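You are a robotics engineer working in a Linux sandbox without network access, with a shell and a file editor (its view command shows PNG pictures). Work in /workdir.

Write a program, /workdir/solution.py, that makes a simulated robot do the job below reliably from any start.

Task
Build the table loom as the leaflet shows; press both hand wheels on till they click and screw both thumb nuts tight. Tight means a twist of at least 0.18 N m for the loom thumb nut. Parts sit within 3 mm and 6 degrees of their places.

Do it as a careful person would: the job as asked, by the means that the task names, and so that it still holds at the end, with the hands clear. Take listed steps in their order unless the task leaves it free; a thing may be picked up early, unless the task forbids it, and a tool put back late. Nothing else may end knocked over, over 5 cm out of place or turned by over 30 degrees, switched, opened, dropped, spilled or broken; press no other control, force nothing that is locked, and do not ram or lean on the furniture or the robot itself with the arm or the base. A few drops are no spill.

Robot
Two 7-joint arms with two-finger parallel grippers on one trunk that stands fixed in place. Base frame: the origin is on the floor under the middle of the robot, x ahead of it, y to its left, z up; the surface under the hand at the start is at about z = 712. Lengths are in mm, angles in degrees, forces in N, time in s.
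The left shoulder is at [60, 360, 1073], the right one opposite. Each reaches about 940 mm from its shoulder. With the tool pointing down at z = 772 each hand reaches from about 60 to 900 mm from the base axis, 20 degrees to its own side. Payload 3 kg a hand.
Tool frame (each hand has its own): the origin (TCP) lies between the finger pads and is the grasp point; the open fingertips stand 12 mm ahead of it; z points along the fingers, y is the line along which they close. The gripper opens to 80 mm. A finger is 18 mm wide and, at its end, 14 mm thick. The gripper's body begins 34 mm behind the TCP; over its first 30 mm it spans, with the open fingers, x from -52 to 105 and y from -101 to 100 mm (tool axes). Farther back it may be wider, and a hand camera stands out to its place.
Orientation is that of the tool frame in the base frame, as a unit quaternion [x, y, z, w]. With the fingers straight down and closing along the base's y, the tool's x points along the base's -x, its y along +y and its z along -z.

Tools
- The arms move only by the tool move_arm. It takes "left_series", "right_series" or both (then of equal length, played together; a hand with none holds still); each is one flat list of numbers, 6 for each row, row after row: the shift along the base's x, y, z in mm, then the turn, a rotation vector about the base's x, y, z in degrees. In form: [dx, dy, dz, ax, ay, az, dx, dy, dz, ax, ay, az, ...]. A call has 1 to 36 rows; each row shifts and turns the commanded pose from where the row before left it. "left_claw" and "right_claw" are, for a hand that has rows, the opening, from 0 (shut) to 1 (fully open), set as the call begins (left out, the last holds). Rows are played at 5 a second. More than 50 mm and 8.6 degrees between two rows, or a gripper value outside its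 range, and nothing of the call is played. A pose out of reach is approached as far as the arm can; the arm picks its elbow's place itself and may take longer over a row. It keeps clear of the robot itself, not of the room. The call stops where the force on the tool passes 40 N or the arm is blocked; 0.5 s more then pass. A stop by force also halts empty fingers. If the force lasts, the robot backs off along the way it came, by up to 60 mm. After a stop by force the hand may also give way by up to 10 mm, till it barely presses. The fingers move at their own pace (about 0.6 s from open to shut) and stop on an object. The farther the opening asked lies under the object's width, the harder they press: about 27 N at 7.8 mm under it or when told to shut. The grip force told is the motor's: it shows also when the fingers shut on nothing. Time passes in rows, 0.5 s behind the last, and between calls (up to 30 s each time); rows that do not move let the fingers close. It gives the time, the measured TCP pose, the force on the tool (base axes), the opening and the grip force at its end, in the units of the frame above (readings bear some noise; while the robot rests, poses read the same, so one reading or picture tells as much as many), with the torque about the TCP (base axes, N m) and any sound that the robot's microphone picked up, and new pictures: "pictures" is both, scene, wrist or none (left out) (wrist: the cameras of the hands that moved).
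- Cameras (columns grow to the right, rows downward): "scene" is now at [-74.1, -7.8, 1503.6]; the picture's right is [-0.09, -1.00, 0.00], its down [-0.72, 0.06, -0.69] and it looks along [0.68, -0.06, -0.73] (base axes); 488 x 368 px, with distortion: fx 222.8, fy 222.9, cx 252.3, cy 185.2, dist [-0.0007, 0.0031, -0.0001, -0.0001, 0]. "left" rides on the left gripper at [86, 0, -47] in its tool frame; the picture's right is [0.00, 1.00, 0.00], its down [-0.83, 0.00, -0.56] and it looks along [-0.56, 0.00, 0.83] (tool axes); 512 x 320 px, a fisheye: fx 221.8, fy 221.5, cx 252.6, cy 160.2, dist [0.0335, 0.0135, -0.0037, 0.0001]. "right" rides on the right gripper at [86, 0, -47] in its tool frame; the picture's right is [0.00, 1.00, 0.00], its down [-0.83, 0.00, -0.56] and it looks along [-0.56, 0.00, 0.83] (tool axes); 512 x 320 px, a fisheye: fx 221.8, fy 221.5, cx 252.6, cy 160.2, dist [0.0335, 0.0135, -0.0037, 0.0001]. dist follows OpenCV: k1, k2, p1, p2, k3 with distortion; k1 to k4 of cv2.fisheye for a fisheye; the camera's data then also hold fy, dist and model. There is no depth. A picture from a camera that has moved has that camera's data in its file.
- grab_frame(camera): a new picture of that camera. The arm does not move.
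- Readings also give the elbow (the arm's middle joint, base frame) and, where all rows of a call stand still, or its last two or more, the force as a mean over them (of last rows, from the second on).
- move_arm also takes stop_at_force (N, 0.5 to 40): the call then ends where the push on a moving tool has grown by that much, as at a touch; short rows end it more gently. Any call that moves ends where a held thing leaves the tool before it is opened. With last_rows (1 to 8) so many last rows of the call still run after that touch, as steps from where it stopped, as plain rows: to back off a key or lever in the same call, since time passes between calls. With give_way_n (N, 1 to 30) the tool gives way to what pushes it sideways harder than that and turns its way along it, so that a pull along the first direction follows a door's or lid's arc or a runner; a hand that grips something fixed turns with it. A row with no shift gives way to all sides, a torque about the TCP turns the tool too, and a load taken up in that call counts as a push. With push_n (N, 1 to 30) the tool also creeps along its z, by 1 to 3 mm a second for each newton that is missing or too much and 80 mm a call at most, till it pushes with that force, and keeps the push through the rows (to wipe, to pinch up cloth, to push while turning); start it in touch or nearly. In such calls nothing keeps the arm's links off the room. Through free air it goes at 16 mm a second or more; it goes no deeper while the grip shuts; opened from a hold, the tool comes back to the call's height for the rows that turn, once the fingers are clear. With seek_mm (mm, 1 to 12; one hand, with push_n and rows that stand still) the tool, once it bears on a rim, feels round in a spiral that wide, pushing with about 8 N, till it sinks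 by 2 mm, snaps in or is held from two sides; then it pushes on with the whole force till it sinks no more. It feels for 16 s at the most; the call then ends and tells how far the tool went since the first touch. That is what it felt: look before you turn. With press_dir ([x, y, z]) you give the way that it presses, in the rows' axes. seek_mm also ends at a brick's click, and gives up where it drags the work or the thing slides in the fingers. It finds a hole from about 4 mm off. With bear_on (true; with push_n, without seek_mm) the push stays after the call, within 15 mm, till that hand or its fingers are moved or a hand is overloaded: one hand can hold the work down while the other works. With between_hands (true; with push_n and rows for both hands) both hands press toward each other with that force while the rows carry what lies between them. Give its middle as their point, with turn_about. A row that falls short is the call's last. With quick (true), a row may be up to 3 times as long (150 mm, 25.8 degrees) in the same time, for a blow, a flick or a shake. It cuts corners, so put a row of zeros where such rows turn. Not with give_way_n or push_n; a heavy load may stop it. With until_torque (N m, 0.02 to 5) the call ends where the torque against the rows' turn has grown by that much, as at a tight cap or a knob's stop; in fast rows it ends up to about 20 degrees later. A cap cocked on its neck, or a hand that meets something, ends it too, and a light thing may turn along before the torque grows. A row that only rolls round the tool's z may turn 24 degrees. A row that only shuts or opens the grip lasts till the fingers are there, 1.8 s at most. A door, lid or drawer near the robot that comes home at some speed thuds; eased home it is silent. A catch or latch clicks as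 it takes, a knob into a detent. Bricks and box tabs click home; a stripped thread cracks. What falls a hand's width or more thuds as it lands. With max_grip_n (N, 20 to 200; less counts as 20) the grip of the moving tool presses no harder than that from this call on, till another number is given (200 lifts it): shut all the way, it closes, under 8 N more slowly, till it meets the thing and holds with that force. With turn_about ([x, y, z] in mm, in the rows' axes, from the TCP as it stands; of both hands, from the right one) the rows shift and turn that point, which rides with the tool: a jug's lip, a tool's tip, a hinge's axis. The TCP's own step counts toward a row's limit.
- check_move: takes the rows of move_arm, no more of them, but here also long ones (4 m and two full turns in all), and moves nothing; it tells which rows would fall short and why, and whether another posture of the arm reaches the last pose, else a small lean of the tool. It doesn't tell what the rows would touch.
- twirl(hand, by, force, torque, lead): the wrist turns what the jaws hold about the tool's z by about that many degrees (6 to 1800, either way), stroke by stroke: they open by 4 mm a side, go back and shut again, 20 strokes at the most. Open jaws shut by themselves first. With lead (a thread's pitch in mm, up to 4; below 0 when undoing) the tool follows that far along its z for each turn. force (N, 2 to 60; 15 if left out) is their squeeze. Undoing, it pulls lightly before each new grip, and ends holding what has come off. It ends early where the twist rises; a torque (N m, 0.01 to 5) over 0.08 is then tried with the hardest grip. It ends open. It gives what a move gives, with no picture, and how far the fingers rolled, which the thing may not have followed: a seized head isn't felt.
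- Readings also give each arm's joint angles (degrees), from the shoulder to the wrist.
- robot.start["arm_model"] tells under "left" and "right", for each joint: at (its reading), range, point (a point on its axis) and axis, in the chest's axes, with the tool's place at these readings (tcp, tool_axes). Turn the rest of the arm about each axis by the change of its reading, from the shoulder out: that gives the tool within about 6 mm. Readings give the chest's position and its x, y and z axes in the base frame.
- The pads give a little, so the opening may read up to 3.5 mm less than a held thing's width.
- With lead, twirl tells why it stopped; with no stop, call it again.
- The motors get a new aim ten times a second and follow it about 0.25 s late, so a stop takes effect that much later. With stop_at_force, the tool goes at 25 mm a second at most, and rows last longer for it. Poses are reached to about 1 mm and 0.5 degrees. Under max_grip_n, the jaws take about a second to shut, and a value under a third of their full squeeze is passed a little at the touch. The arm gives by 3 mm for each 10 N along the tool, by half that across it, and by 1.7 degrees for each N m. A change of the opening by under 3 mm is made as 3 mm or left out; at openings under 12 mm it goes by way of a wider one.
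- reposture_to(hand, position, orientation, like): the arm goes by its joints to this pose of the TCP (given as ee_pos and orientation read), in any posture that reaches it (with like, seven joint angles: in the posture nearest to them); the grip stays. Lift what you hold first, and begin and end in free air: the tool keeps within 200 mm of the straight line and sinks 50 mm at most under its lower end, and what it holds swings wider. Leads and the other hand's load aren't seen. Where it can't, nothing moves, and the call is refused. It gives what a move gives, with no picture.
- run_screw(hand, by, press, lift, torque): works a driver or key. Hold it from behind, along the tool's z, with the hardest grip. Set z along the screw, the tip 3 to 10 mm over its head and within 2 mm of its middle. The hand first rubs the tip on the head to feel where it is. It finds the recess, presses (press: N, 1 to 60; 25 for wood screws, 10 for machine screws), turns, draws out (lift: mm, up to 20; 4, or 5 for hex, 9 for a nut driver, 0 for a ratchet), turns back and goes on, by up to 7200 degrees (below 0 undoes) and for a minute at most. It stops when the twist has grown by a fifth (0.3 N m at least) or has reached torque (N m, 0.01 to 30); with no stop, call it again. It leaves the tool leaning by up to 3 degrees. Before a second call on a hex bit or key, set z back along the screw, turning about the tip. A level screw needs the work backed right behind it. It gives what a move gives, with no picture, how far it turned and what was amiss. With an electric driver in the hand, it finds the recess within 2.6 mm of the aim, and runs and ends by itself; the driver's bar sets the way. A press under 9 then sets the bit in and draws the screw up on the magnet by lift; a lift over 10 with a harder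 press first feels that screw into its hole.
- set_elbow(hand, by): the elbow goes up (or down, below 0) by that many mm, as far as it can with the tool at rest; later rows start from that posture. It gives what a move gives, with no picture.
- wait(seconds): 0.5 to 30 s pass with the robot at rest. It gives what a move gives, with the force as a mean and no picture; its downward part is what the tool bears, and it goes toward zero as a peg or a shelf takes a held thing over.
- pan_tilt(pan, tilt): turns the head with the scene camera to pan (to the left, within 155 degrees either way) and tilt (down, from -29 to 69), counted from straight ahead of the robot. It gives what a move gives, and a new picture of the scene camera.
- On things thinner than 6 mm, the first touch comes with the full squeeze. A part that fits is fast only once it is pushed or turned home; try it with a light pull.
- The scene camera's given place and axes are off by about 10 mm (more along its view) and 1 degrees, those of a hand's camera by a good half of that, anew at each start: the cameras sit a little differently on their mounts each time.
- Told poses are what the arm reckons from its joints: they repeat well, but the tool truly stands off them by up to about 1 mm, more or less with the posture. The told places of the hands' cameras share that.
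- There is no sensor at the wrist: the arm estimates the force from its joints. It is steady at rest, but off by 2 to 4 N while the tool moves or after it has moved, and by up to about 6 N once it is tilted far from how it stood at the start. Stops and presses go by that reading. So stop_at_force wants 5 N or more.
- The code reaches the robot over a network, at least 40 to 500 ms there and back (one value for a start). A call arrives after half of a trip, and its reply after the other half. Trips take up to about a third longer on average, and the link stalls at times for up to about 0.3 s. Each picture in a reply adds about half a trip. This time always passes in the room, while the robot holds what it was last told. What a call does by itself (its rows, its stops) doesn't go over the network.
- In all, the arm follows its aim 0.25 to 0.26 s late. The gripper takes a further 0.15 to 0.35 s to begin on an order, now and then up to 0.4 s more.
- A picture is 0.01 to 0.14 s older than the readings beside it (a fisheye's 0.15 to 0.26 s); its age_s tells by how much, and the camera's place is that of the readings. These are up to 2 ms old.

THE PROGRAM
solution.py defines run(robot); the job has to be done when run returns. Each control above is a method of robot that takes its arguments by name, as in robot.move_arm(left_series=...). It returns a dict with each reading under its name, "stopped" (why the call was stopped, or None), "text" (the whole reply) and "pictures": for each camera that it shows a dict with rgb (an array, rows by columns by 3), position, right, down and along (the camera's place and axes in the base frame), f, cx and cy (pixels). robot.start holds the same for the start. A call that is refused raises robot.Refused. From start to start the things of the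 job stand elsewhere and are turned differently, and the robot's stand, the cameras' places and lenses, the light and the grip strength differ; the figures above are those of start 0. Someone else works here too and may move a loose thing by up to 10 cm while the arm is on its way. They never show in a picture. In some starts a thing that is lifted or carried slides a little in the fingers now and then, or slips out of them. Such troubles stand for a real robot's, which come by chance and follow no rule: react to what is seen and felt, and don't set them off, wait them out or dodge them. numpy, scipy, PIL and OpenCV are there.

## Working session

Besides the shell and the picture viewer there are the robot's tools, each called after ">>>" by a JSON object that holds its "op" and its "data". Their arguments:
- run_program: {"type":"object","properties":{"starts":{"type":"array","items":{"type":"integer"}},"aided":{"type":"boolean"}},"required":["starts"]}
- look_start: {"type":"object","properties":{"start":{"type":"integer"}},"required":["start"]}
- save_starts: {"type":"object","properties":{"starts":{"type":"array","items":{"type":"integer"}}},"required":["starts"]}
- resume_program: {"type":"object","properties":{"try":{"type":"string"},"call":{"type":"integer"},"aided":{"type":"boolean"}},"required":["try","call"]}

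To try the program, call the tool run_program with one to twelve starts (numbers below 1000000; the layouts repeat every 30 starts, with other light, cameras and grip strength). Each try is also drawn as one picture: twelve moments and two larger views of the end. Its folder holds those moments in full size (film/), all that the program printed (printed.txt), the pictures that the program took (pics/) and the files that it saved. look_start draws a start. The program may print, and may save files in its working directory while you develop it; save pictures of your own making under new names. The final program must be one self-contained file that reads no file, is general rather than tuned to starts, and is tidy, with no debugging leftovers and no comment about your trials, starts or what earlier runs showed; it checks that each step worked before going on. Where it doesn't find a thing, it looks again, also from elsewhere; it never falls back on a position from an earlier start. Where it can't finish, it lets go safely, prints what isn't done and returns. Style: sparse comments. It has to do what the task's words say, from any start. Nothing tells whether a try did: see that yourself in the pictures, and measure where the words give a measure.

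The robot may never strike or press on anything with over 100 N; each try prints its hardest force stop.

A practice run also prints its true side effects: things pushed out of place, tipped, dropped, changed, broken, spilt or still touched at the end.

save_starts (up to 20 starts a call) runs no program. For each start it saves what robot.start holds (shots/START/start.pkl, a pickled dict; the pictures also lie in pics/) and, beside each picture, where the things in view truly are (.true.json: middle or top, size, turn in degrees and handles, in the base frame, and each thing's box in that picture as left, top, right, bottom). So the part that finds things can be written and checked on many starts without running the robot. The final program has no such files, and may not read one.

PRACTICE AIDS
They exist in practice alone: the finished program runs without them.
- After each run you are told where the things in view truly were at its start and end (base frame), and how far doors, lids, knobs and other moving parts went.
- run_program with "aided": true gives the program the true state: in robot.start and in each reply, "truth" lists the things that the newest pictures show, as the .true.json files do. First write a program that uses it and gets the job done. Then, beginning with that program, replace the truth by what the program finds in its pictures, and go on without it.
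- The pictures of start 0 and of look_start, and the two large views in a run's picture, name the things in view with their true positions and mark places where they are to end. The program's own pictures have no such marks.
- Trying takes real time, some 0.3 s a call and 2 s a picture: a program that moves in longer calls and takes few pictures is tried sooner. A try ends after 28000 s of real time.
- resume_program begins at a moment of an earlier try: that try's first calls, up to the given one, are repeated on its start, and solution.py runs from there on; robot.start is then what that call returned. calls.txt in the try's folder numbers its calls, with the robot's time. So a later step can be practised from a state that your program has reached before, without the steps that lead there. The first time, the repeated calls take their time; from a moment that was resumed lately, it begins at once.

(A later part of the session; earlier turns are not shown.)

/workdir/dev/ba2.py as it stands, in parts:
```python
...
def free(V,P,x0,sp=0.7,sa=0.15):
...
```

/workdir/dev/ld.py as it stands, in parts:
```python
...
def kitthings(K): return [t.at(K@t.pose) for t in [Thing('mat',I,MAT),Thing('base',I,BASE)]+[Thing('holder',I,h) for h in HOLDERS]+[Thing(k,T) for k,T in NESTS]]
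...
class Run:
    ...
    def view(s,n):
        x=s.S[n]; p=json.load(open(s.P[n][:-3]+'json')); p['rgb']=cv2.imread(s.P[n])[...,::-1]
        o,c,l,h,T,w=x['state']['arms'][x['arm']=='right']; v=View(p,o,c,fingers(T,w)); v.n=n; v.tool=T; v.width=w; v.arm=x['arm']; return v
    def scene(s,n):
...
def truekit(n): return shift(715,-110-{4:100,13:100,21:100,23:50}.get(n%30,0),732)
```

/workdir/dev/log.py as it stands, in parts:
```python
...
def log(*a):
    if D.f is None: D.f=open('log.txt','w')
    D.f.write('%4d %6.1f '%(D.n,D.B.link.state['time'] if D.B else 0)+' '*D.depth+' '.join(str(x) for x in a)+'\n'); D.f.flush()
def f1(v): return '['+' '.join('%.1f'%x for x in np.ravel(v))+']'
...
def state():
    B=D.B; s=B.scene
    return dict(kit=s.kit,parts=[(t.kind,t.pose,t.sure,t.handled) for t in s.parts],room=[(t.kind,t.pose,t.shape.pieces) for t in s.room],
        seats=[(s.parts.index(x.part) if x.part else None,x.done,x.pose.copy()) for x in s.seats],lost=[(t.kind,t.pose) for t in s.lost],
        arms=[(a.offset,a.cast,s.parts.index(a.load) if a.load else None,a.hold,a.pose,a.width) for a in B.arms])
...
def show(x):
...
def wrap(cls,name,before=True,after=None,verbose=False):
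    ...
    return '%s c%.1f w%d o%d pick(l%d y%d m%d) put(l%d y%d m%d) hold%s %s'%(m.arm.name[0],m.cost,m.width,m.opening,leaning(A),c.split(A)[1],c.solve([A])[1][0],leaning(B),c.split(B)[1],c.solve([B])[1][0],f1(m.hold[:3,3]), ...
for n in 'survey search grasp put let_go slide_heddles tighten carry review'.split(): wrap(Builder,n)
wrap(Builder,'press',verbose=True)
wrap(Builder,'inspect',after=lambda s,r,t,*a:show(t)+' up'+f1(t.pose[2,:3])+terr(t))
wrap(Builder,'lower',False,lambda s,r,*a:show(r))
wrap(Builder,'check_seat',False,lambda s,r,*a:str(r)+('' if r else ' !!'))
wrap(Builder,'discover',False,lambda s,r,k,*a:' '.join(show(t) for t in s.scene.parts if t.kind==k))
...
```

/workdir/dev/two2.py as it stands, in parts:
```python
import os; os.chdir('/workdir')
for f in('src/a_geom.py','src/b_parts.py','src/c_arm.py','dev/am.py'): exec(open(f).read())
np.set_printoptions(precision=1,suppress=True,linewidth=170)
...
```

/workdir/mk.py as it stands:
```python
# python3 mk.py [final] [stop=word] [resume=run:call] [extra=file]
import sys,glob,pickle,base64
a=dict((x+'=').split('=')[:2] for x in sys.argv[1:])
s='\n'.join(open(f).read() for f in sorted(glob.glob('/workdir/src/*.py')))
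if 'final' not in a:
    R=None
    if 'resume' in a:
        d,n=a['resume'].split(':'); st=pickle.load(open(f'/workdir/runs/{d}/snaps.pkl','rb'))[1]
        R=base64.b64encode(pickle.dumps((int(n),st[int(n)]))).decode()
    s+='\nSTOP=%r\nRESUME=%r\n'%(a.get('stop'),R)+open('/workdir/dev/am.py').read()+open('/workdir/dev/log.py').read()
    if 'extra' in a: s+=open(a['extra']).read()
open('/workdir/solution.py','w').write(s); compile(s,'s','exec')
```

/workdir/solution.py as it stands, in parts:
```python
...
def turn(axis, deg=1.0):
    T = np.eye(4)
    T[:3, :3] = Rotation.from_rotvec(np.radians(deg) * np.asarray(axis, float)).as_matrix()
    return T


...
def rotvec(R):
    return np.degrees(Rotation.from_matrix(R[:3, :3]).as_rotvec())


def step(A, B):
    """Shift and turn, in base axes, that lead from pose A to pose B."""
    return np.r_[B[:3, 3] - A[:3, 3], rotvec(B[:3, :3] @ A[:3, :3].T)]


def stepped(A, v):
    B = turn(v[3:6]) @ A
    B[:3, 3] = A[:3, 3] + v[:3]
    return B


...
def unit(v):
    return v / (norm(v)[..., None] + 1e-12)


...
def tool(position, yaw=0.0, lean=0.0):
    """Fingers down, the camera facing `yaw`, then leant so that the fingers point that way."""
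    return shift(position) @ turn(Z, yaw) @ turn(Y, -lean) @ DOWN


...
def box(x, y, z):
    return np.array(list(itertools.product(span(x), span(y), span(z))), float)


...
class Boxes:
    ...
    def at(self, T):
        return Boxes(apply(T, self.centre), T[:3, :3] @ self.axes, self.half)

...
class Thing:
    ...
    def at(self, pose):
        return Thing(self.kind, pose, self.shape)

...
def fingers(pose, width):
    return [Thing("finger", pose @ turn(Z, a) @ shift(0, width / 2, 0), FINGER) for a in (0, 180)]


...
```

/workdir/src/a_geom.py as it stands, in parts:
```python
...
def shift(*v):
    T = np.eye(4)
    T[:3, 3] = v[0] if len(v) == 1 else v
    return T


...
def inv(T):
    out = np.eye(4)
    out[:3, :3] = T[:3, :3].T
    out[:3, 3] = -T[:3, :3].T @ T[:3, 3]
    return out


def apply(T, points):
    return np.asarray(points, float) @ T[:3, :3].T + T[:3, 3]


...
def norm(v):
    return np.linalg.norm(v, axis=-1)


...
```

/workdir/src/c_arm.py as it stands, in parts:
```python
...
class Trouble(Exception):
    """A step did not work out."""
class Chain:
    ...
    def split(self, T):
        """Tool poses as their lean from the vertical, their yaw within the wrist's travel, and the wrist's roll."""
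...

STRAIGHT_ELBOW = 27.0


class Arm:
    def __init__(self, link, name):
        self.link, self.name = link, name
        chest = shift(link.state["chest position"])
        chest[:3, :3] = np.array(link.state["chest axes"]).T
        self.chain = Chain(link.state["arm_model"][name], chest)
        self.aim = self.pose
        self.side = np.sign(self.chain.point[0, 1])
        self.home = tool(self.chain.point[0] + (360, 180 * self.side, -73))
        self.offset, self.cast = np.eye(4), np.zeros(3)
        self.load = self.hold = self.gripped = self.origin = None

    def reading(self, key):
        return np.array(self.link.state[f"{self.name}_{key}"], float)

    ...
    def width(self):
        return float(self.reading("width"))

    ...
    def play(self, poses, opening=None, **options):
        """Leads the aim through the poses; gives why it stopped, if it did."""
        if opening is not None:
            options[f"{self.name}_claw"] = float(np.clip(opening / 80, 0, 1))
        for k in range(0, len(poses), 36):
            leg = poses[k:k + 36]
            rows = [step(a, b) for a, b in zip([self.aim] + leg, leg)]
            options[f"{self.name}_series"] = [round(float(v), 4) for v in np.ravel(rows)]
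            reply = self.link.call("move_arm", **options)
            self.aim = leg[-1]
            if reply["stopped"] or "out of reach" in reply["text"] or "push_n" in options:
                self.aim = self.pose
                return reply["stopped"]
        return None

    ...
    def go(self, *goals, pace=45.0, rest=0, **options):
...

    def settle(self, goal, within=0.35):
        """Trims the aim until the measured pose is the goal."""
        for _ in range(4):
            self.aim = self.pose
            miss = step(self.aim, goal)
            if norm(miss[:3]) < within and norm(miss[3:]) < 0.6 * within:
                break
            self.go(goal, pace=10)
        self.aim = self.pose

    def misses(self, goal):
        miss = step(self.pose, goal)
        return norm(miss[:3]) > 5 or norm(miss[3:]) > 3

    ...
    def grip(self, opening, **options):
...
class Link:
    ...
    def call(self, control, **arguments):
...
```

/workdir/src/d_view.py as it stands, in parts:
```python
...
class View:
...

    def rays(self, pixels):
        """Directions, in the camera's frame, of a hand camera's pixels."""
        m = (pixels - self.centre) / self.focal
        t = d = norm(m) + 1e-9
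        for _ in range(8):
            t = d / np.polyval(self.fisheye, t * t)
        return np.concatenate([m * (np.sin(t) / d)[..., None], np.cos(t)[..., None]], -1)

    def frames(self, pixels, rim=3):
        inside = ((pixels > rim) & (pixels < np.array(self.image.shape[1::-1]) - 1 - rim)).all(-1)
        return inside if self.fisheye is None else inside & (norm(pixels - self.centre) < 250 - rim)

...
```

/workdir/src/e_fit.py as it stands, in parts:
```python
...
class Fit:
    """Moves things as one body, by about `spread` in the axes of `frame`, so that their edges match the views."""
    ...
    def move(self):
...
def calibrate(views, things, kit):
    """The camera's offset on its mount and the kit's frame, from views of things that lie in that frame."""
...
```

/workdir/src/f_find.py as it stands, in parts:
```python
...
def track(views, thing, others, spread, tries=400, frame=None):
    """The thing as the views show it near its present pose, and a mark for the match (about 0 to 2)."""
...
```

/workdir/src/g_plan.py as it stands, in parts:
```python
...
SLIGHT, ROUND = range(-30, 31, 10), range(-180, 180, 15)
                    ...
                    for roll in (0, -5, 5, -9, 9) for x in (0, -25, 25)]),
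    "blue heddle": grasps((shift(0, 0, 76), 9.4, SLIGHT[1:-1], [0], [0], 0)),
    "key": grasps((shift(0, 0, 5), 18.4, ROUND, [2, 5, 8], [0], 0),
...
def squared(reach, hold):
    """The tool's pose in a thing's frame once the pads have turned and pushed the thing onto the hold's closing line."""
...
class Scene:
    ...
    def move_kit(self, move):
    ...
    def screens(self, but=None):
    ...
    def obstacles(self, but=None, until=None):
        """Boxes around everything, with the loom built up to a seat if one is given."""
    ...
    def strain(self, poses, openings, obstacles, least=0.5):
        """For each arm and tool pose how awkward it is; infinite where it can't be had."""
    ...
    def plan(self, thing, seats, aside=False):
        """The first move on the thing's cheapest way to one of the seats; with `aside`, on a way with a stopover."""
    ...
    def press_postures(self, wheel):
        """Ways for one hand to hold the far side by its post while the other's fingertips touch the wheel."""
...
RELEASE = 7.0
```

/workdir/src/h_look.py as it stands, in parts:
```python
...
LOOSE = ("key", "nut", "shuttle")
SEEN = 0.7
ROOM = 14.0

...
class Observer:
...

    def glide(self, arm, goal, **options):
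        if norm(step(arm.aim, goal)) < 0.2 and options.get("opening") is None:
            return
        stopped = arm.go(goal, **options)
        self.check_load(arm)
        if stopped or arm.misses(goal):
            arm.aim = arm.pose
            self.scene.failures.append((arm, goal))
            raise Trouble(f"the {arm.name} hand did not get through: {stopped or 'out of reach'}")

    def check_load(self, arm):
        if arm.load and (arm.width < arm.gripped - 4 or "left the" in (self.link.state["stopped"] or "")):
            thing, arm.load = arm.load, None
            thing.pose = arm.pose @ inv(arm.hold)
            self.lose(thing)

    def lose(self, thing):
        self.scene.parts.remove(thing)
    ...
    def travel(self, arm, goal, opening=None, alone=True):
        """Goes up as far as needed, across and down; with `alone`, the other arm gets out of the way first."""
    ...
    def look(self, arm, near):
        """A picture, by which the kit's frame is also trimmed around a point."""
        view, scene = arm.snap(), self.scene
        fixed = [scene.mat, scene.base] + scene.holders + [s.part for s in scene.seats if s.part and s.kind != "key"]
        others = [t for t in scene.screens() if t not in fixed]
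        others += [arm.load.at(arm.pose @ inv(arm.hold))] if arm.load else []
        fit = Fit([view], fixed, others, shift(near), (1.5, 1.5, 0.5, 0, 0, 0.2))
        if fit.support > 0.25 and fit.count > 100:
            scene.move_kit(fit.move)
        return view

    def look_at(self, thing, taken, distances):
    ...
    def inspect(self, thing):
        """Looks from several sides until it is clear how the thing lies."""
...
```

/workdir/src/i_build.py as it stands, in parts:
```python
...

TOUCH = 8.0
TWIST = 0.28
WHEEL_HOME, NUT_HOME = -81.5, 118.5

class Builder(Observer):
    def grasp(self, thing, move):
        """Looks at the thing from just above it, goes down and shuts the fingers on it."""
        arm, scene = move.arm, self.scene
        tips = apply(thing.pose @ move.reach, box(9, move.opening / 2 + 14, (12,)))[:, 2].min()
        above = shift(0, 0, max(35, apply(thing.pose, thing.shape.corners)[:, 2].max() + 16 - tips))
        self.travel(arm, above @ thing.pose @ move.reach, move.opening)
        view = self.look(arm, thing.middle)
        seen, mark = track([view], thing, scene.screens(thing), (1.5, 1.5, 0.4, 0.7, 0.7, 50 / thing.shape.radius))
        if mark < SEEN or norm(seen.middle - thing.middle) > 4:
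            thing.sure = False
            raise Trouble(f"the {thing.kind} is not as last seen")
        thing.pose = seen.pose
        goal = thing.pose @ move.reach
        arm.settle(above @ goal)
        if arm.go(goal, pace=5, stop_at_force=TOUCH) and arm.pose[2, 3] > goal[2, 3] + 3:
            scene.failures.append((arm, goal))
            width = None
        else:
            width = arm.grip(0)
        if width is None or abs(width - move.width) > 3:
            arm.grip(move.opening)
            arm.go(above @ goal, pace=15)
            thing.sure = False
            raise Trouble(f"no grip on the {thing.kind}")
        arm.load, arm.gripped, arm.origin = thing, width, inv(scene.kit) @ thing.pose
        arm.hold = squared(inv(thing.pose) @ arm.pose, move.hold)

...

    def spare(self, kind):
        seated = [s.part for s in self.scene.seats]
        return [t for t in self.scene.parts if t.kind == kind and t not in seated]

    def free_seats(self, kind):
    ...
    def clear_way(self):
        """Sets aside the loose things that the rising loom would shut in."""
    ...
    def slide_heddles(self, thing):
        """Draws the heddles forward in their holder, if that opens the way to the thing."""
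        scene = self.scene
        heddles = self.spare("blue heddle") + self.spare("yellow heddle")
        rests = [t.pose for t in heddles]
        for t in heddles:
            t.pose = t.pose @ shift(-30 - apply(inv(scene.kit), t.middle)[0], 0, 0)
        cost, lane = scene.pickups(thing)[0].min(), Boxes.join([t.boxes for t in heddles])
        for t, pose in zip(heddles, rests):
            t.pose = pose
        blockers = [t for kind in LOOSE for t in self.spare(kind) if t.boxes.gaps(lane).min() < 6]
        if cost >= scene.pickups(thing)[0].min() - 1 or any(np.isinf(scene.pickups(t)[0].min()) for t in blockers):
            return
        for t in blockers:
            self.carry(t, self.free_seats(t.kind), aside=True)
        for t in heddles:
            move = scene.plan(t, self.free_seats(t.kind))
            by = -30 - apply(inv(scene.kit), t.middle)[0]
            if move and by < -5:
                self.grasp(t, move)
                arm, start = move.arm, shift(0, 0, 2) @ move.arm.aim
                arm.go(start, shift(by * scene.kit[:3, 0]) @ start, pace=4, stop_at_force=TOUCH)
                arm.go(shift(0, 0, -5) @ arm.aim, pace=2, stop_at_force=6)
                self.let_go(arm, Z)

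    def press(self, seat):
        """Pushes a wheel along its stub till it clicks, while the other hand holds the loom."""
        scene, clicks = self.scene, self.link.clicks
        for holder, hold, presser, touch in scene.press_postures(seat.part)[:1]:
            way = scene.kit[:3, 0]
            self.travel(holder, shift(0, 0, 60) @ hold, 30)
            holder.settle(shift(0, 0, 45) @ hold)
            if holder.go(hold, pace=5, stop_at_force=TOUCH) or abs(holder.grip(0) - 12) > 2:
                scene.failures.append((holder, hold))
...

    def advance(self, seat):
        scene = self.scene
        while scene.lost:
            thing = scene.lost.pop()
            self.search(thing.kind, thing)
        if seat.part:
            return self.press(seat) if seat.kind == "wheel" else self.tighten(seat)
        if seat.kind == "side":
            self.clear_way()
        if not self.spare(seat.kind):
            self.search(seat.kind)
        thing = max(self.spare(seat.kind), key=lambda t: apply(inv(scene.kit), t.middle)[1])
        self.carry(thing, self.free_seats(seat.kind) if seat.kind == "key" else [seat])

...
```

```bash
cd /workdir && export OMP_NUM_THREADS=1 OPENBLAS_NUM_THREADS=1 && cat dev/t17.py && cat > dev/t18.py <<'E'
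exec(open('/workdir/dev/ld.py').read())
rows={}
for d in sys.argv[1:]:
    R=Run(d); N=sorted(R.S); off={}
    for h in ('left','right'):
        V=[R.view(n) for n in N[:16] if R.S[n]['arm']==h][:8]
        off[h],K,s=calibrate(V,kitthings(I),R.S[N[17]]['state']['kit'])
    for n in N[16:]:
        sc=R.scene(n)
        if not sc.arm.load: continue
        L=sc.arm.load; v=R.view(n); v.pose=v.told@off[v.arm]; TK=truekit(R.start)
        p=apply(inv(TK),L.middle)
        if abs(p[0])>110 or abs(p[1])>130: continue
        tr=[np.array(t['centre']) for t in R.S[n]['truth']]
        seated=[s for s in sc.seats if s.part and s.kind in('side','key')]
        dd=[min((c-apply(TK@s.pose,s.part.shape.middle) for c in tr),key=norm) for s in seated]; dd=[x for x in dd if norm(x)<4]
        if len(dd)>1: TK=shift(*np.mean(dd,0)[:2],0)@TK
        near=L.middle; q=apply(inv(TK),near); out=[]
        loom=[sc.base]+[s.part for s in sc.seats if s.part and s.kind=='side']
        for s in sc.seats:
            if s.part and s.kind=='side': s.part.pose=sc.kit@s.pose
        for fixed,sp in (([sc.mat]+sc.holders+loom,(1.5,1.5,.5,0,0,.2)),(loom,(1.5,1.5,.5,0,0,.2)),([sc.mat]+sc.holders+loom,(1.5,1.5,1.5,0,0,.2)),(loom,(1.5,1.5,1.5,0,0,.2)),([sc.mat]+sc.holders+loom,(1.5,1.5,1.5,.2,.2,.2))):
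            others=[t for t in sc.screens() if t not in fixed]+[L]
            f=Fit([v],fixed,others,shift(near),sp); out.append(apply(f.move@sc.kit,q)-near)
        seen,m=track([v],L,sc.screens(),(1.5,.7,1.5,.5,2,.5),800,v.tool)
        e=min((seen.middle-c for c in tr),key=norm)
        if norm(e)>6: e=e*np.nan
        rows.setdefault(L.kind,[]).append(np.r_[np.ravel(out),e])
        if L.kind=='wheel': print(d,n,np.array(out).round(1).tolist(),e.round(1))
np.set_printoptions(precision=1,sign=' ')
for k,r in rows.items():
    r=np.array(r); print(k,len(r)); print(' mean',*np.nanmean(r,0).reshape(-1,3)); print(' sd  ',*np.nanstd(r,0).reshape(-1,3))
E
time python3 dev/t18.py 015_start12 015_start22 015_start10
```

```text
exec(open('/workdir/dev/ld.py').read())
TH=kitthings(I); E=[]
for d in sorted(glob.glob('runs/014_*'))[:8]:
    S=pickle.load(open(d+'/shots.pkl','rb')); K=S[0]['K']
    for h in('left','right'):
        V=[mkview(s) for s in S if s['cam']==h]; c=colour_cast(V)
        for v in V: v.cast=c
        off,kit,sup=calibrate(V,TH,K); E.append(np.r_[step(truekit(int(d[14:])),kit),sup])
E=np.array(E); print(E[::2].mean(0),E[::2].std(0)); print(E[1::2].mean(0),E[1::2].std(0))
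R=Run('015_start22'); sc=R.scene(max(R.S)); t=[t for t in sc.parts if t.kind=='yellow heddle'][0]; s=sc.seats[13]
print(sc.pickups(t)[0]); H,W,C=GRASPS[t.kind]; ob=sc.obstacles(t,s); P=sc.kit@s.pose@H
print(sc.strain(P,W+7,ob),clearance(HAND,P,ob,W+7),[a.chain.solve(P)[1] for a in sc.arms]); print(inv(sc.kit)@sc.seats[12].part.pose,inv(sc.kit)@t.pose)
015_start12 318 [[0.3, -0.6, 1.2], [0.2, -0.7, 1.3], [0.3, -0.6, 1.2], [0.1, -0.7, 1.4], [0.3, -0.4, 1.1]] [0.9 0.  1.3]
015_start12 323 [[0.1, -0.6, 1.3], [0.0, -0.8, 1.4], [0.1, -0.6, 1.2], [0.1, -0.8, 1.3], [0.1, -0.5, 1.2]] [ 1.4 -0.4  1.3]
015_start12 383 [[-0.8, -1.5, 0.8], [-0.2, -1.3, 0.6], [-0.7, -1.6, 0.7], [0.1, -1.1, 0.4], [-0.7, -1.5, 0.7]] [nan nan nan]
015_start12 388 [[-0.8, -1.4, 0.9], [-0.5, -1.0, 0.7], [-0.7, -1.4, 0.8], [-0.1, -0.8, 0.5], [-0.7, -1.3, 0.8]] [nan nan nan]
015_start22 341 [[-0.7, 1.5, 1.6], [-1.0, 2.1, 1.9], [-0.6, 1.6, 1.4], [-0.5, 1.7, 1.5], [-0.6, 1.6, 1.4]] [1.3 1.4 0.9]
015_start22 346 [[-0.8, 1.5, 1.5], [-0.9, 1.9, 1.6], [-0.7, 1.5, 1.4], [-0.6, 1.7, 1.4], [-0.7, 1.6, 1.3]] [1.1 0.9 1.6]
015_start22 403 [[-1.4, 0.0, 1.9], [-0.9, 0.4, 1.8], [-1.4, 0.0, 1.9], [-0.4, 0.7, 1.5], [-1.4, 0.1, 1.9]] [nan nan nan]
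015_start22 408 [[-1.3, 0.4, 1.9], [-0.9, 1.1, 1.7], [-1.2, 0.3, 1.8], [-0.5, 1.3, 1.5], [-1.2, 0.4, 1.8]] [nan nan nan]
015_start10 474 [[0.2, 0.9, 1.0], [-0.2, 0.2, 0.8], [0.2, 0.9, 1.0], [-0.2, 0.2, 0.8], [0.2, 0.8, 1.0]] [ 0.5 -0.5  0.8]
015_start10 479 [[0.5, 1.1, 1.0], [0.2, 0.4, 0.9], [0.5, 1.1, 1.0], [0.1, 0.4, 0.8], [0.5, 1.1, 0.9]] [-2.  -1.2 -0.5]
015_start10 484 [[0.3, 1.2, 1.2], [-0.0, 0.6, 1.2], [0.3, 1.2, 1.2], [-0.0, 0.5, 1.2], [0.3, 1.1, 1.2]] [-1.1 -1.   0.2]
015_start10 547 [[-0.3, 0.4, 0.9], [0.3, 0.3, 0.9], [-0.3, 0.4, 0.8], [0.5, 0.4, 0.7], [-0.3, 0.3, 0.8]] [nan nan nan]
015_start10 552 [[-0.2, 0.4, 0.9], [-0.1, 0.4, 0.9], [-0.2, 0.4, 0.9], [0.1, 0.4, 0.9], [-0.1, 0.4, 0.9]] [nan nan nan]
015_start10 557 [[-0.5, -0.1, 0.7], [-0.4, -0.2, 0.8], [-0.4, -0.2, 0.6], [-0.1, 0.0, 0.6], [-0.4, -0.1, 0.7]] [nan nan nan]
side 15
 mean [ 0.  -0.2  0.8] [ 0.1 -0.2  0.9] [ 0.  -0.2  0.7] [ 0.1 -0.2  0.8] [-0.1 -0.2  0.7] [-0.1  0.3  1. ]
 sd   [ 0.7  0.6  0.7] [ 0.7  0.7  0.8] [ 0.7  0.6  0.9] [ 0.6  0.6  0.9] [ 0.6  0.6  0.9] [ 0.6  0.7  0.6]
beam 15
 mean [ 0.   0.3  1.7] [ 0.1  0.4  1.7] [ 0.   0.3  1.6] [ 0.1  0.4  1.6] [ 0.1  0.4  1.6] [-0.3  0.2  1.2]
 sd   [ 0.6  0.8  0.5] [ 0.7  0.8  0.5] [ 0.6  0.8  0.5] [ 0.7  0.8  0.5] [ 0.6  0.8  0.6] [ 0.6  0.7  0.6]
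key 25
 mean [-0.1  0.4  1. ] [ 0.   0.4  1. ] [-0.1  0.4  1. ] [ 0.   0.3  1. ] [-0.   0.4  0.9] [-0.1  0.2  0.6]
 sd   [ 0.8  0.7  0.6] [ 0.7  0.8  0.6] [ 0.8  0.7  0.6] [ 0.8  0.8  0.7] [ 0.7  0.7  0.6] [ 0.7  1.1  0.8]
wheel 14
 mean [-0.4  0.2  1.2] [-0.3  0.2  1.2] [-0.4  0.2  1.1] [-0.1  0.3  1. ] [-0.3  0.3  1.1] [ 0.3 -0.1  0.8]
 sd   [ 0.6  0.9  0.4] [ 0.4  1.   0.4] [ 0.6  1.   0.4] [ 0.3  0.9  0.4] [ 0.5  0.9  0.4] [ 1.2  0.9  0.7]
rod 4
 mean [-0.5  0.7  2.1] [-0.2  1.   2. ] [-0.5  0.7  1.9] [-0.2  1.   1.7] [-0.5  0.8  1.8] [-0.   0.7  2.7]
 sd   [ 0.8  0.1  0.1] [ 0.8  0.2  0.2] [ 0.9  0.3  0.1] [ 0.8  0.3  0.2] [ 0.8  0.3  0.1] [ 0.3  0.5  0.5]
blue heddle 2
 mean [-0.5 -0.3  0.2] [-0.3 -0.2  0.1] [-0.6 -0.3  0.5] [-0.4 -0.1  0.3] [-0.4 -0.1  0.6] [-1.1  0.5  0.9]
 sd   [ 0.   0.1  0.2] [ 0.   0.2  0.3] [ 0.1  0.1  0. ] [ 0.   0.2  0.2] [ 0.1  0.2  0. ] [ 0.1  0.   0.2]
real	0m46.154s
user	0m45.831s
sys	0m0.200s
```

```bash
cd /workdir && cp -r src src_015 && python3 - <<'E'
import re
def sub(f,a,b,n=1):
    s=open(f).read(); assert s.count(a)>=1,(f,a); open(f,'w').write(s.replace(a,b) if n==0 else s.replace(a,b,n))
def between(f,a,b,new):
    s=open(f).read(); i=s.index(a); j=s.index(b,i); open(f,'w').write(s[:i]+new+s[j:])
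f='src/c_arm.py'
sub(f,''' or "push_n" in options:''',':')
between(f,'    def settle(','    def misses(','''    def feel(self, goal, pace=4.0, force=TOUCH):
        """Goes straight to the goal, but stops at a touch; gives whether it did."""
        start, way = self.aim, unit(step(self.aim, goal)[:3])
        stopped = self.go(goal, pace=pace, stop_at_force=force)
        if stopped and "on the row's line" in self.link.state["text"]:
            self.aim = shift(way * (step(start, self.pose)[:3] @ way)) @ start
        return bool(stopped)

''')
sub(f,'STRAIGHT_ELBOW = 27.0\n','STRAIGHT_ELBOW = 27.0\nTOUCH = 8.0\n')
sub(f,'self.load = self.hold = self.gripped = self.origin = None','self.load = self.hold = self.first_hold = self.gripped = self.origin = None')
f='src/d_view.py'
between(f,'    def rays(','    def frames(','')
f='src/h_look.py'
between(f,'    def glide(','    def check_load(','''    def glide(self, arm, goal, **options):
        if norm(step(arm.aim, goal)) < 0.4 and options.get("opening") is None:
            return
        for _ in range(2):
            stopped = arm.go(goal, **options)
            self.check_load(arm)
            if not stopped and not arm.misses(goal):
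                # Each move lands a little off, so the aim is only trimmed toward the reading.
                arm.aim = stepped(goal, 0.2 * step(goal, arm.pose))
                return
            arm.aim = arm.pose
            if stopped:
                break
        self.scene.failures.append((arm, goal))
        raise Trouble(f"the {arm.name} hand did not get through: {stopped or 'out of reach'}")

''')
sub(f,'SEEN = 0.7\n','SEEN, GLIMPSED = 0.7, 0.38\n')
f='src/i_build.py'
sub(f,'TOUCH = 8.0\n','')
between(f,'    def grasp(','    def spare(','''    def descend(self, arm, goal):
        """Lowers the open hand by feel; gives whether the way was free."""
        for pace in (5, 3, 3):
            if not arm.feel(goal, pace) or arm.pose[2, 3] < goal[2, 3] + 2.5:
                return True
            arm.go(shift(0, 0, 2) @ arm.aim)
        return False

    def seize(self, arm, goal, width):
        """Goes down and shuts the fingers; comes back unless they meet something of that width."""
        start, opening = arm.aim, arm.width
        if self.descend(arm, goal) and abs(arm.grip(0) - width) < 3:
            return True
        self.scene.failures.append((arm, goal))
        arm.grip(opening)
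        arm.go(start, pace=15)
        return False

    def grasp(self, thing, move):
        """Looks at the thing from just above it, and takes it."""
        arm, scene = move.arm, self.scene
        tips = apply(thing.pose @ move.reach, box(9, move.opening / 2 + 14, (12,)))[:, 2].min()
        above = shift(0, 0, max(35, apply(thing.pose, thing.shape.corners)[:, 2].max() + 16 - tips))
        self.travel(arm, above @ thing.pose @ move.reach, move.opening)
        view = self.look(arm, thing.middle)
        seen, mark = track([view], thing, scene.screens(thing), (1.5, 1.5, 0.4, 0.7, 0.7, 50 / thing.shape.radius))
        thing.sure = False
        if mark < SEEN or norm(seen.middle - thing.middle) > 4:
            raise Trouble(f"the {thing.kind} is not as last seen")
        thing.pose = seen.pose
        self.glide(arm, above @ thing.pose @ move.reach)
        if not self.seize(arm, thing.pose @ move.reach, move.width):
            raise Trouble(f"no grip on the {thing.kind}")
        arm.load, arm.gripped, arm.origin = thing, arm.width, inv(scene.kit) @ thing.pose
        arm.hold = arm.first_hold = squared(inv(thing.pose) @ arm.pose, move.hold)

    def lift(self, arm, by):
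        stuck = arm.feel(shift(by) @ arm.aim, 5, 25)
        self.check_load(arm)
        if stuck:
            raise Trouble(f"the {arm.load.kind} is stuck")

    def gauge(self, arm, near):
        """Looks how the load sits between the fingers."""
        view = self.look(arm, near)
        held = arm.load.at(arm.pose @ inv(arm.first_hold))
        (seen, mark), (slid, rival) = (track([view], held, self.scene.screens(), spread, 800, arm.pose) for spread in
                                       ((1, 0.4, 0.7, 0.4, 1.5, 0.4), (4, 0.4, 4, 0.4, 8, 0.4)))
        if rival > max(mark + 0.12, GLIMPSED):
            arm.hold = arm.first_hold = inv(slid.pose) @ arm.pose
        elif mark > GLIMPSED:
            arm.hold = inv(seen.pose) @ arm.pose

    def lower(self, arm, goal, entry):
        """Leads the load to its goal by feel; gives whether it got there."""
        way, short, wheel = -unit(entry), np.inf, abs(entry[2]) < 1
        for _ in range(4):
            touched = arm.feel(shift((3 if wheel else 6) * way) @ goal @ arm.hold, 3)
            self.check_load(arm)
            before, short = short, step(arm.pose, goal @ arm.hold)[:3] @ way
            # A wheel that misses its stub first pushes the beam ahead of it, so it has to get beyond its goal.
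            if not touched or short < (-1.5 if wheel else 0.5):
                return True
            if short > before - 0.7 or wheel and short < 6:
                return not wheel and short < min(5, 0.2 * norm(entry))
        return False

    def put(self, arm, goal, entry):
        """Brings the load into a pose in the kit's frame, against the direction of `entry`."""
        scene = self.scene
        before = shift(entry) @ goal
        self.travel(arm, shift(0, 0, 20) @ scene.kit @ before @ arm.hold)
        self.gauge(arm, apply(scene.kit, goal[:3, 3]))
        for aside in [0 * Y, 0 * Y] + [s * axis for axis in (Y, np.cross(Y, unit(entry))) for s in (1.8, -1.8)]:
            for _ in range(3):
                self.glide(arm, scene.kit @ before @ arm.hold, pace=10, rest=1)
                self.gauge(arm, apply(scene.kit, goal[:3, 3]))
                if norm(step(arm.aim, scene.kit @ before @ arm.hold)) < 2:
                    break
            self.glide(arm, scene.kit @ shift(aside) @ before @ arm.hold)
            start = arm.aim
            if self.lower(arm, scene.kit @ shift(aside) @ goal, scene.kit[:3, :3] @ entry):
                return
            arm.feel(start, 5, 25)
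        self.askew = True
        raise Trouble(f"the {arm.load.kind} does not go in")

    def let_go(self, arm, way):
        thing, arm.load = arm.load, None
        thing.pose, thing.handled, thing.sure = arm.pose @ inv(arm.hold), True, True
        arm.grip(arm.gripped + RELEASE)
        arm.go(shift(32 * way) @ arm.aim, pace=10, rest=1)

    def shows_seated(self, seat, views):
        """Whether the views show the seat's part in its place, and where they show it."""
        thing, others = seat.part, self.scene.screens(seat.part)
        frame, play = shift(thing.middle) @ turn(rotvec(self.scene.kit)), np.array([1 + 2 * (thing.kind == "wheel"), 0.7, 0.7])
        (_, mark), (seen, rival) = (track(views, thing, others, k * np.r_[play, np.full(3, 30 / thing.shape.radius)], 800, frame)
                                    for k in (1, 4))
        miss = step(thing.pose, seen.pose)
        return mark > GLIMPSED and (rival < mark + 0.12 or norm(miss[:3] / play) < 3 and norm(miss[3:]) < 4), seen.pose

    def check_seat(self, seat, views):
        """Makes sure that the seat's part is in its place, from more sides if in doubt."""
        thing = seat.part
        thing.pose = min((self.scene.kit @ seat.pose @ T for T in seat.turns), key=lambda T: norm(step(T, thing.pose)))
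        for k in range(3):
            if k == len(views):
                views.append(self.look_at(thing, views, thing.shape.radius + np.array([100, 130, 170])))
            seated, pose = self.shows_seated(seat, views)
            if seated:
                return
        seat.part, seat.done, thing.pose, thing.sure = None, False, pose, False
        raise Trouble(f"the {thing.kind} does not sit right")

    def carry(self, thing, seats, aside=False):
        if not thing.sure:
            self.inspect(thing)
        move = self.scene.plan(thing, seats, aside)
        if not move:
            thing.sure = False
            raise Trouble(f"no way to take the {thing.kind}")
        arm, entry = move.arm, move.seat.entry if move.seat else 15 * Z
        self.grasp(thing, move)
        self.lift(arm, 25 * Z)
        self.put(arm, move.goal, entry)
        self.let_go(arm, unit(self.scene.kit[:3, :3] @ entry))
        if move.seat:
            view = self.look(arm, thing.middle)
            move.seat.part = thing
            self.check_seat(move.seat, [view])
            move.seat.done = thing.kind not in ("wheel", "nut")
        else:
            thing.pose = self.scene.kit @ move.goal

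''')
between(f,'                arm, start = move.arm, shift(0, 0, 2)','                self.let_go(arm, Z)','''                arm = move.arm
                arm.go(shift(0, 0, 2) @ arm.aim)
                arm.feel(shift(by * scene.kit[:3, 0]) @ arm.aim)
                arm.feel(shift(0, 0, -5) @ arm.aim, 2)
                self.check_load(arm)
''')
between(f,'    def press(','    def advance(','''    def straighten(self):
        """Sets the sides upright in their slots by shutting the fingers on their studs."""
        scene, self.askew = self.scene, False
        for seat in [s for s in scene.seats[:2] if s.part and self.free_seats("bar")]:
            poses = np.array([tool((seat.pose[0, 3], 0, 118), yaw, lean) for yaw in (90, -90) for lean in SLIGHT])
            cost = scene.strain(scene.kit @ poses, 50.0, scene.obstacles(seat.part))
            k, j = np.unravel_index(cost.argmin(), cost.shape)
            if np.isfinite(cost[k, j]):
                arm = self.arms[k]
                self.travel(arm, shift(0, 0, 35) @ scene.kit @ poses[j], 50)
                self.look(arm, apply(scene.kit, poses[j, :3, 3]))
                if self.seize(arm, scene.kit @ poses[j], 6):
                    arm.grip(30)
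                    arm.go(shift(0, 0, 35) @ arm.aim, pace=15)

    def press(self, seat):
        """Pushes a wheel along its stub till it clicks, while the other hand holds the loom."""
        scene, clicks = self.scene, self.link.clicks
        for holder, hold, presser, touch in scene.press_postures(seat.part)[:1]:
            way = scene.kit[:3, 0]
            self.travel(holder, shift(0, 0, 60) @ hold, 60)
            if not self.seize(holder, hold, 12):
                raise Trouble("no hold on the loom")
            try:
                holder.go(shift(0, 0, -4) @ hold, pace=1)
                self.travel(presser, shift(-22 * way) @ touch, 0, alone=False)
                presser.go(shift(-5 * way) @ touch, pace=6)
                rest = presser.force
                for depth in np.arange(-3.5, 24, 1.5):
                    stopped = presser.go(shift(depth * way) @ touch)
                    beyond = step(touch, presser.pose)[:3] @ way
                    if stopped or self.link.clicks > clicks or (rest - presser.force) @ way > 33 or beyond > 12:
                        break
                presser.go(shift(-22 * way) @ touch, pace=5)
            finally:
                holder.go(hold, pace=1)
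                holder.grip(30)
                holder.go(shift(0, 0, 60) @ hold, pace=15)
            self.travel(presser, presser.home, alone=False)
            scene.failures += [(presser, touch)] * (self.link.clicks == clicks)
        if self.link.clicks == clicks:
            self.check_seat(seat, [])
            raise Trouble("the wheel does not click")
        seat.pose[0, 3], seat.done = WHEEL_HOME, True

    def tighten(self, seat):
        scene, nut = self.scene, seat.part
        poses = np.array([tool((*seat.pose[:2, 3], NUT_HOME + 10), yaw) for yaw in range(-180, 180, 15)])
        cost = scene.strain(scene.kit @ poses, 38.0, scene.obstacles(nut))
        cost += [np.abs(arm.chain.split(scene.kit @ poses)[2] + 45) / 90 for arm in self.arms]
        k, j = np.unravel_index(cost.argmin(), cost.shape)
        arm, place = self.arms[k], poses[j]
        self.travel(arm, shift(0, 0, 35) @ scene.kit @ place, 38)
        seen, mark = track([self.look(arm, nut.middle)], nut, scene.screens(nut), (1.5, 1.5, 1, 1, 1, 0))
        if mark > SEEN:
            place[:2, 3] = apply(inv(scene.kit), seen.middle)[:2]
        arm.go(shift(0, 0, 20) @ scene.kit @ place, pace=10)
        if not self.descend(arm, scene.kit @ place):
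            self.check_seat(seat, [])
            raise Trouble("the fingers don't get around the nut")
        for _ in range(9):
            stopped = self.link.call("twirl", hand=arm.name, by=540, force=15, torque=TWIST, lead=1.0)["stopped"]
            arm.aim = arm.pose
            if stopped:
                break
            arm.go(shift(step(arm.aim, scene.kit @ place)[:3]) @ arm.aim)
        arm.go(shift(0, 0, 35) @ arm.aim, pace=10, rest=1)
        if "torque" not in (stopped or ""):
            raise Trouble("the nut does not get tight")
        seat.pose[2, 3] = NUT_HOME
        self.check_seat(seat, [self.look(arm, nut.middle)])
        seat.done = True

''')
sub(f,'class Builder(Observer):\n','class Builder(Observer):\n    askew = False\n\n')
sub(f,'''        if seat.kind == "side":
            self.clear_way()
''','''        if seat.kind == "side":
            self.clear_way()
        if self.askew:
            self.straighten()
''')
f='src/h_look.py'
between(f,'        fixed = [scene.mat','        return view\n','''        loom = [scene.base] + [s.part for s in scene.seats if s.done and s.kind in ("side", "bar")]
        x, y, _ = np.abs(apply(inv(scene.kit), near))
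        for fixed in [loom] * int(x < 100 and y < 130) + [loom + [scene.mat] + scene.holders]:
            others = [t for t in scene.screens() if t not in fixed]
            others += [arm.load.at(arm.pose @ inv(arm.hold))] if arm.load else []
            fit = Fit([view], fixed, others, shift(near), (1.5, 1.5, 0.7, 0, 0, 0.3))
            if fit.support > 0.25 and fit.count > 150:
                scene.move_kit(fit.move)
                break
''')
f='src/g_plan.py'
sub(f,'9.4, SLIGHT[1:-1], [0], [0], 0)','9.4, SLIGHT[1:-1], [0, 3, 6], [0], 0)')
f='dev/log.py'
sub(f,"'survey search grasp put let_go slide_heddles tighten carry review'","'survey search grasp put slide_heddles straighten carry review'")
sub(f,"wrap(Builder,'press',verbose=True)","wrap(Builder,'press',verbose=True); wrap(Builder,'tighten',verbose=True)")
sub(f,"wrap(Builder,'lower',False,lambda s,r,*a:show(r))","wrap(Builder,'lower',False,lambda s,r,a,g,e:str(r)+' miss'+f1(step(g,a.pose@inv(a.hold)))+('' if r else ' !!'))")
sub(f,"wrap(Builder,'check_seat',False,lambda s,r,*a:str(r)+('' if r else ' !!'))","""wrap(Builder,'shows_seated',False,lambda s,r,*a:str(r[0])+('' if r[0] else ' !!'))
_ms=Arm.misses
def misses(self,goal):
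    r=_ms(self,goal)
    if r and norm(step(self.aim,goal))<1: log('!! misses',self.name,f1(step(goal,self.pose)),f1(self.reading('joint angles')))
    return r
Arm.misses=misses""")
E
cat > dev/ed.py <<'E'
def sub(f,a,b,n=1):
    s=open(f).read(); assert s.count(a)>=1,(f,a); open(f,'w').write(s.replace(a,b) if n==0 else s.replace(a,b,n))
def between(f,a,b,new):
    s=open(f).read(); i=s.index(a); j=s.index(b,i) if b else len(s); open(f,'w').write(s[:i]+new+s[j:])
A,B,C,D,E,F,G,H,I=sorted(__import__('glob').glob('/workdir/src/*.py'))[:9]; LOG='/workdir/dev/log.py'
E
python3 mk.py && python3 -m pyflakes solution.py 2>/dev/null | head; ./L 015_start22 135 136; grep -n "out of reach" runs/015_*/log.txt | cut -c1-220
```

```text
135 kit [714.2 -109.9 734.4] yaw 0.21 by [-0.1 0.3 -0.2]
135 track side (v135) mark 0.80 [0 -0.2 0.5 0 0 0.1] TRUE err[-0.8 1.0 3.3] yaw 90.4/90 tilt 0.1/0
135 check_seat -> True
135 ===== left beam cpu 38
135 carry beam[11.8 -174.9 -1.4] (left beam)
135 plan -> r c1.6 w25 o41 pick(l0 y180 m32) put(l0 y180 m23) hold[0 0 6.0] left beam
135 grasp beam[11.8 -174.9 -1.4] move
136 !! TROUBLE the right hand did not get through: out of reach
136 ===== left beam cpu 38
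136 carry beam[11.8 -174.9 -1.4] (left beam)
136 plan -> r c1.6 w25 o41 pick(l0 y180 m32) put(l0 y180 m23) hold[0 0 6.0] left beam
136 grasp beam[11.8 -174.9 -1.4] move
runs/015_start10/log.txt:383: 460  703.5   !! TROUBLE the left hand did not get through: out of reach
runs/015_start22/log.txt:116: 136  258.1   !! TROUBLE the right hand did not get through: out of reach
```

```bash
cd /workdir && tail -2 runs/015_start22/log.txt | cut -c1-100; python3 mk.py resume=015_start22:535
```

```text
 561  898.5  !! TROUBLE no way to take the yellow heddle
 562  903.4 END cpu 65
```

>>> {"op": "resume_program", "data": {"try": "015_start22", "call": 535, "aided": true}}

```text
start 22: the program ran to its end; ended at 1548 s after 278 calls; force stops 1, the hardest at 42 N; side effects: loom wheel1 on the floor; loom key0 on the floor; loom nut0 is still touched; picture: runs/016_start22/film.png
truly, at the start (base frame, mm): loom side middle [665.0, 235.0, 784.0], turned 0.0 degrees; loom side middle [665.0, 175.0, 784.0], turned 0.0 degrees; loom beam middle [727.0, -285.0, 731.0], turned -90.0 degrees; loom rod middle [735.0, -405.0, 726.0], turned -90.0 degrees; blue heddle middle [740.0, 115.0, 757.0], turned -90.0 degrees; loom beam middle [727.0, -345.0, 731.0], turned -90.0 degrees; loom rod middle [735.0, -455.0, 726.0], turned -90.0 degrees; yellow heddle middle [740.0, 60.0, 757.0], turned -90.0 degrees; bearing key middle [514.0, 191.0, 731.0], turned 138.0 degrees; bearing key middle [511.0, 139.0, 731.0], turned -61.0 degrees; bearing key middle [606.0, -14.0, 731.0], turned -21.0 degrees; bearing key middle [630.0, 95.0, 731.0], turned -146.0 degrees; loom top bar middle [543.0, -80.0, 731.0], turned 0.0 degrees; loom shuttle middle [575.0,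 -210.0, 726.0], turned -90.0 degrees; loom hand wheel middle [580.0, -284.0, 738.0], turned -90.0 degrees; loom thumb nut middle [523.0, -458.0, 724.0], turned 155.0 degrees
truly, at the end (base frame, mm): loom side middle [429.0, -540.0, 926.0], turned 127.0 degrees; loom side middle [336.0, -613.0, 915.0], turned -53.0 degrees; loom beam middle [451.0, -651.0, 899.0], turned 129.0 degrees; loom rod middle [421.0, -625.0, 908.0], turned -53.0 degrees; blue heddle middle [392.0, -589.0, 924.0], turned 128.0 degrees; loom beam middle [330.0, -491.0, 890.0], turned 129.0 degrees; loom rod middle [346.0, -526.0, 903.0], turned 129.0 degrees; yellow heddle middle [372.0, -564.0, 923.0], turned 128.0 degrees; bearing key middle [-49.0, -688.0, 13.0], turned 70.0 degrees; bearing key middle [489.0, -620.0, 924.0], turned 127.0 degrees; bearing key middle [805.0, -154.0, 727.0], turned -48.0 degrees; bearing key middle [396.0, -692.0, 913.0], turned 127.0 degrees; loom top bar middle [378.0, -578.0, 971.0], turned -52.0 degrees; loom shuttle middle [529.0, -207.0, 726.0], turned -96.0 degrees; loom hand wheel middle [509.0, -606.0, 906.0], turned 132.0 degrees; loom thumb nut middle [424.0, -540.0, 990.0], turned -23.0 degrees
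near nut: the nut does not get tight
near nut: the nut does not sit right
near nut: the nut does not go in
near nut: the nut does not go in
near nut: the nut does not go in
near nut: the right hand did not get through: stopped in row 3 (right hand): the force on the tool passed its limit at 42 N (the readings are from after the stop); the commanded pose is now the measured one
Not done: near nut, shuttle
```

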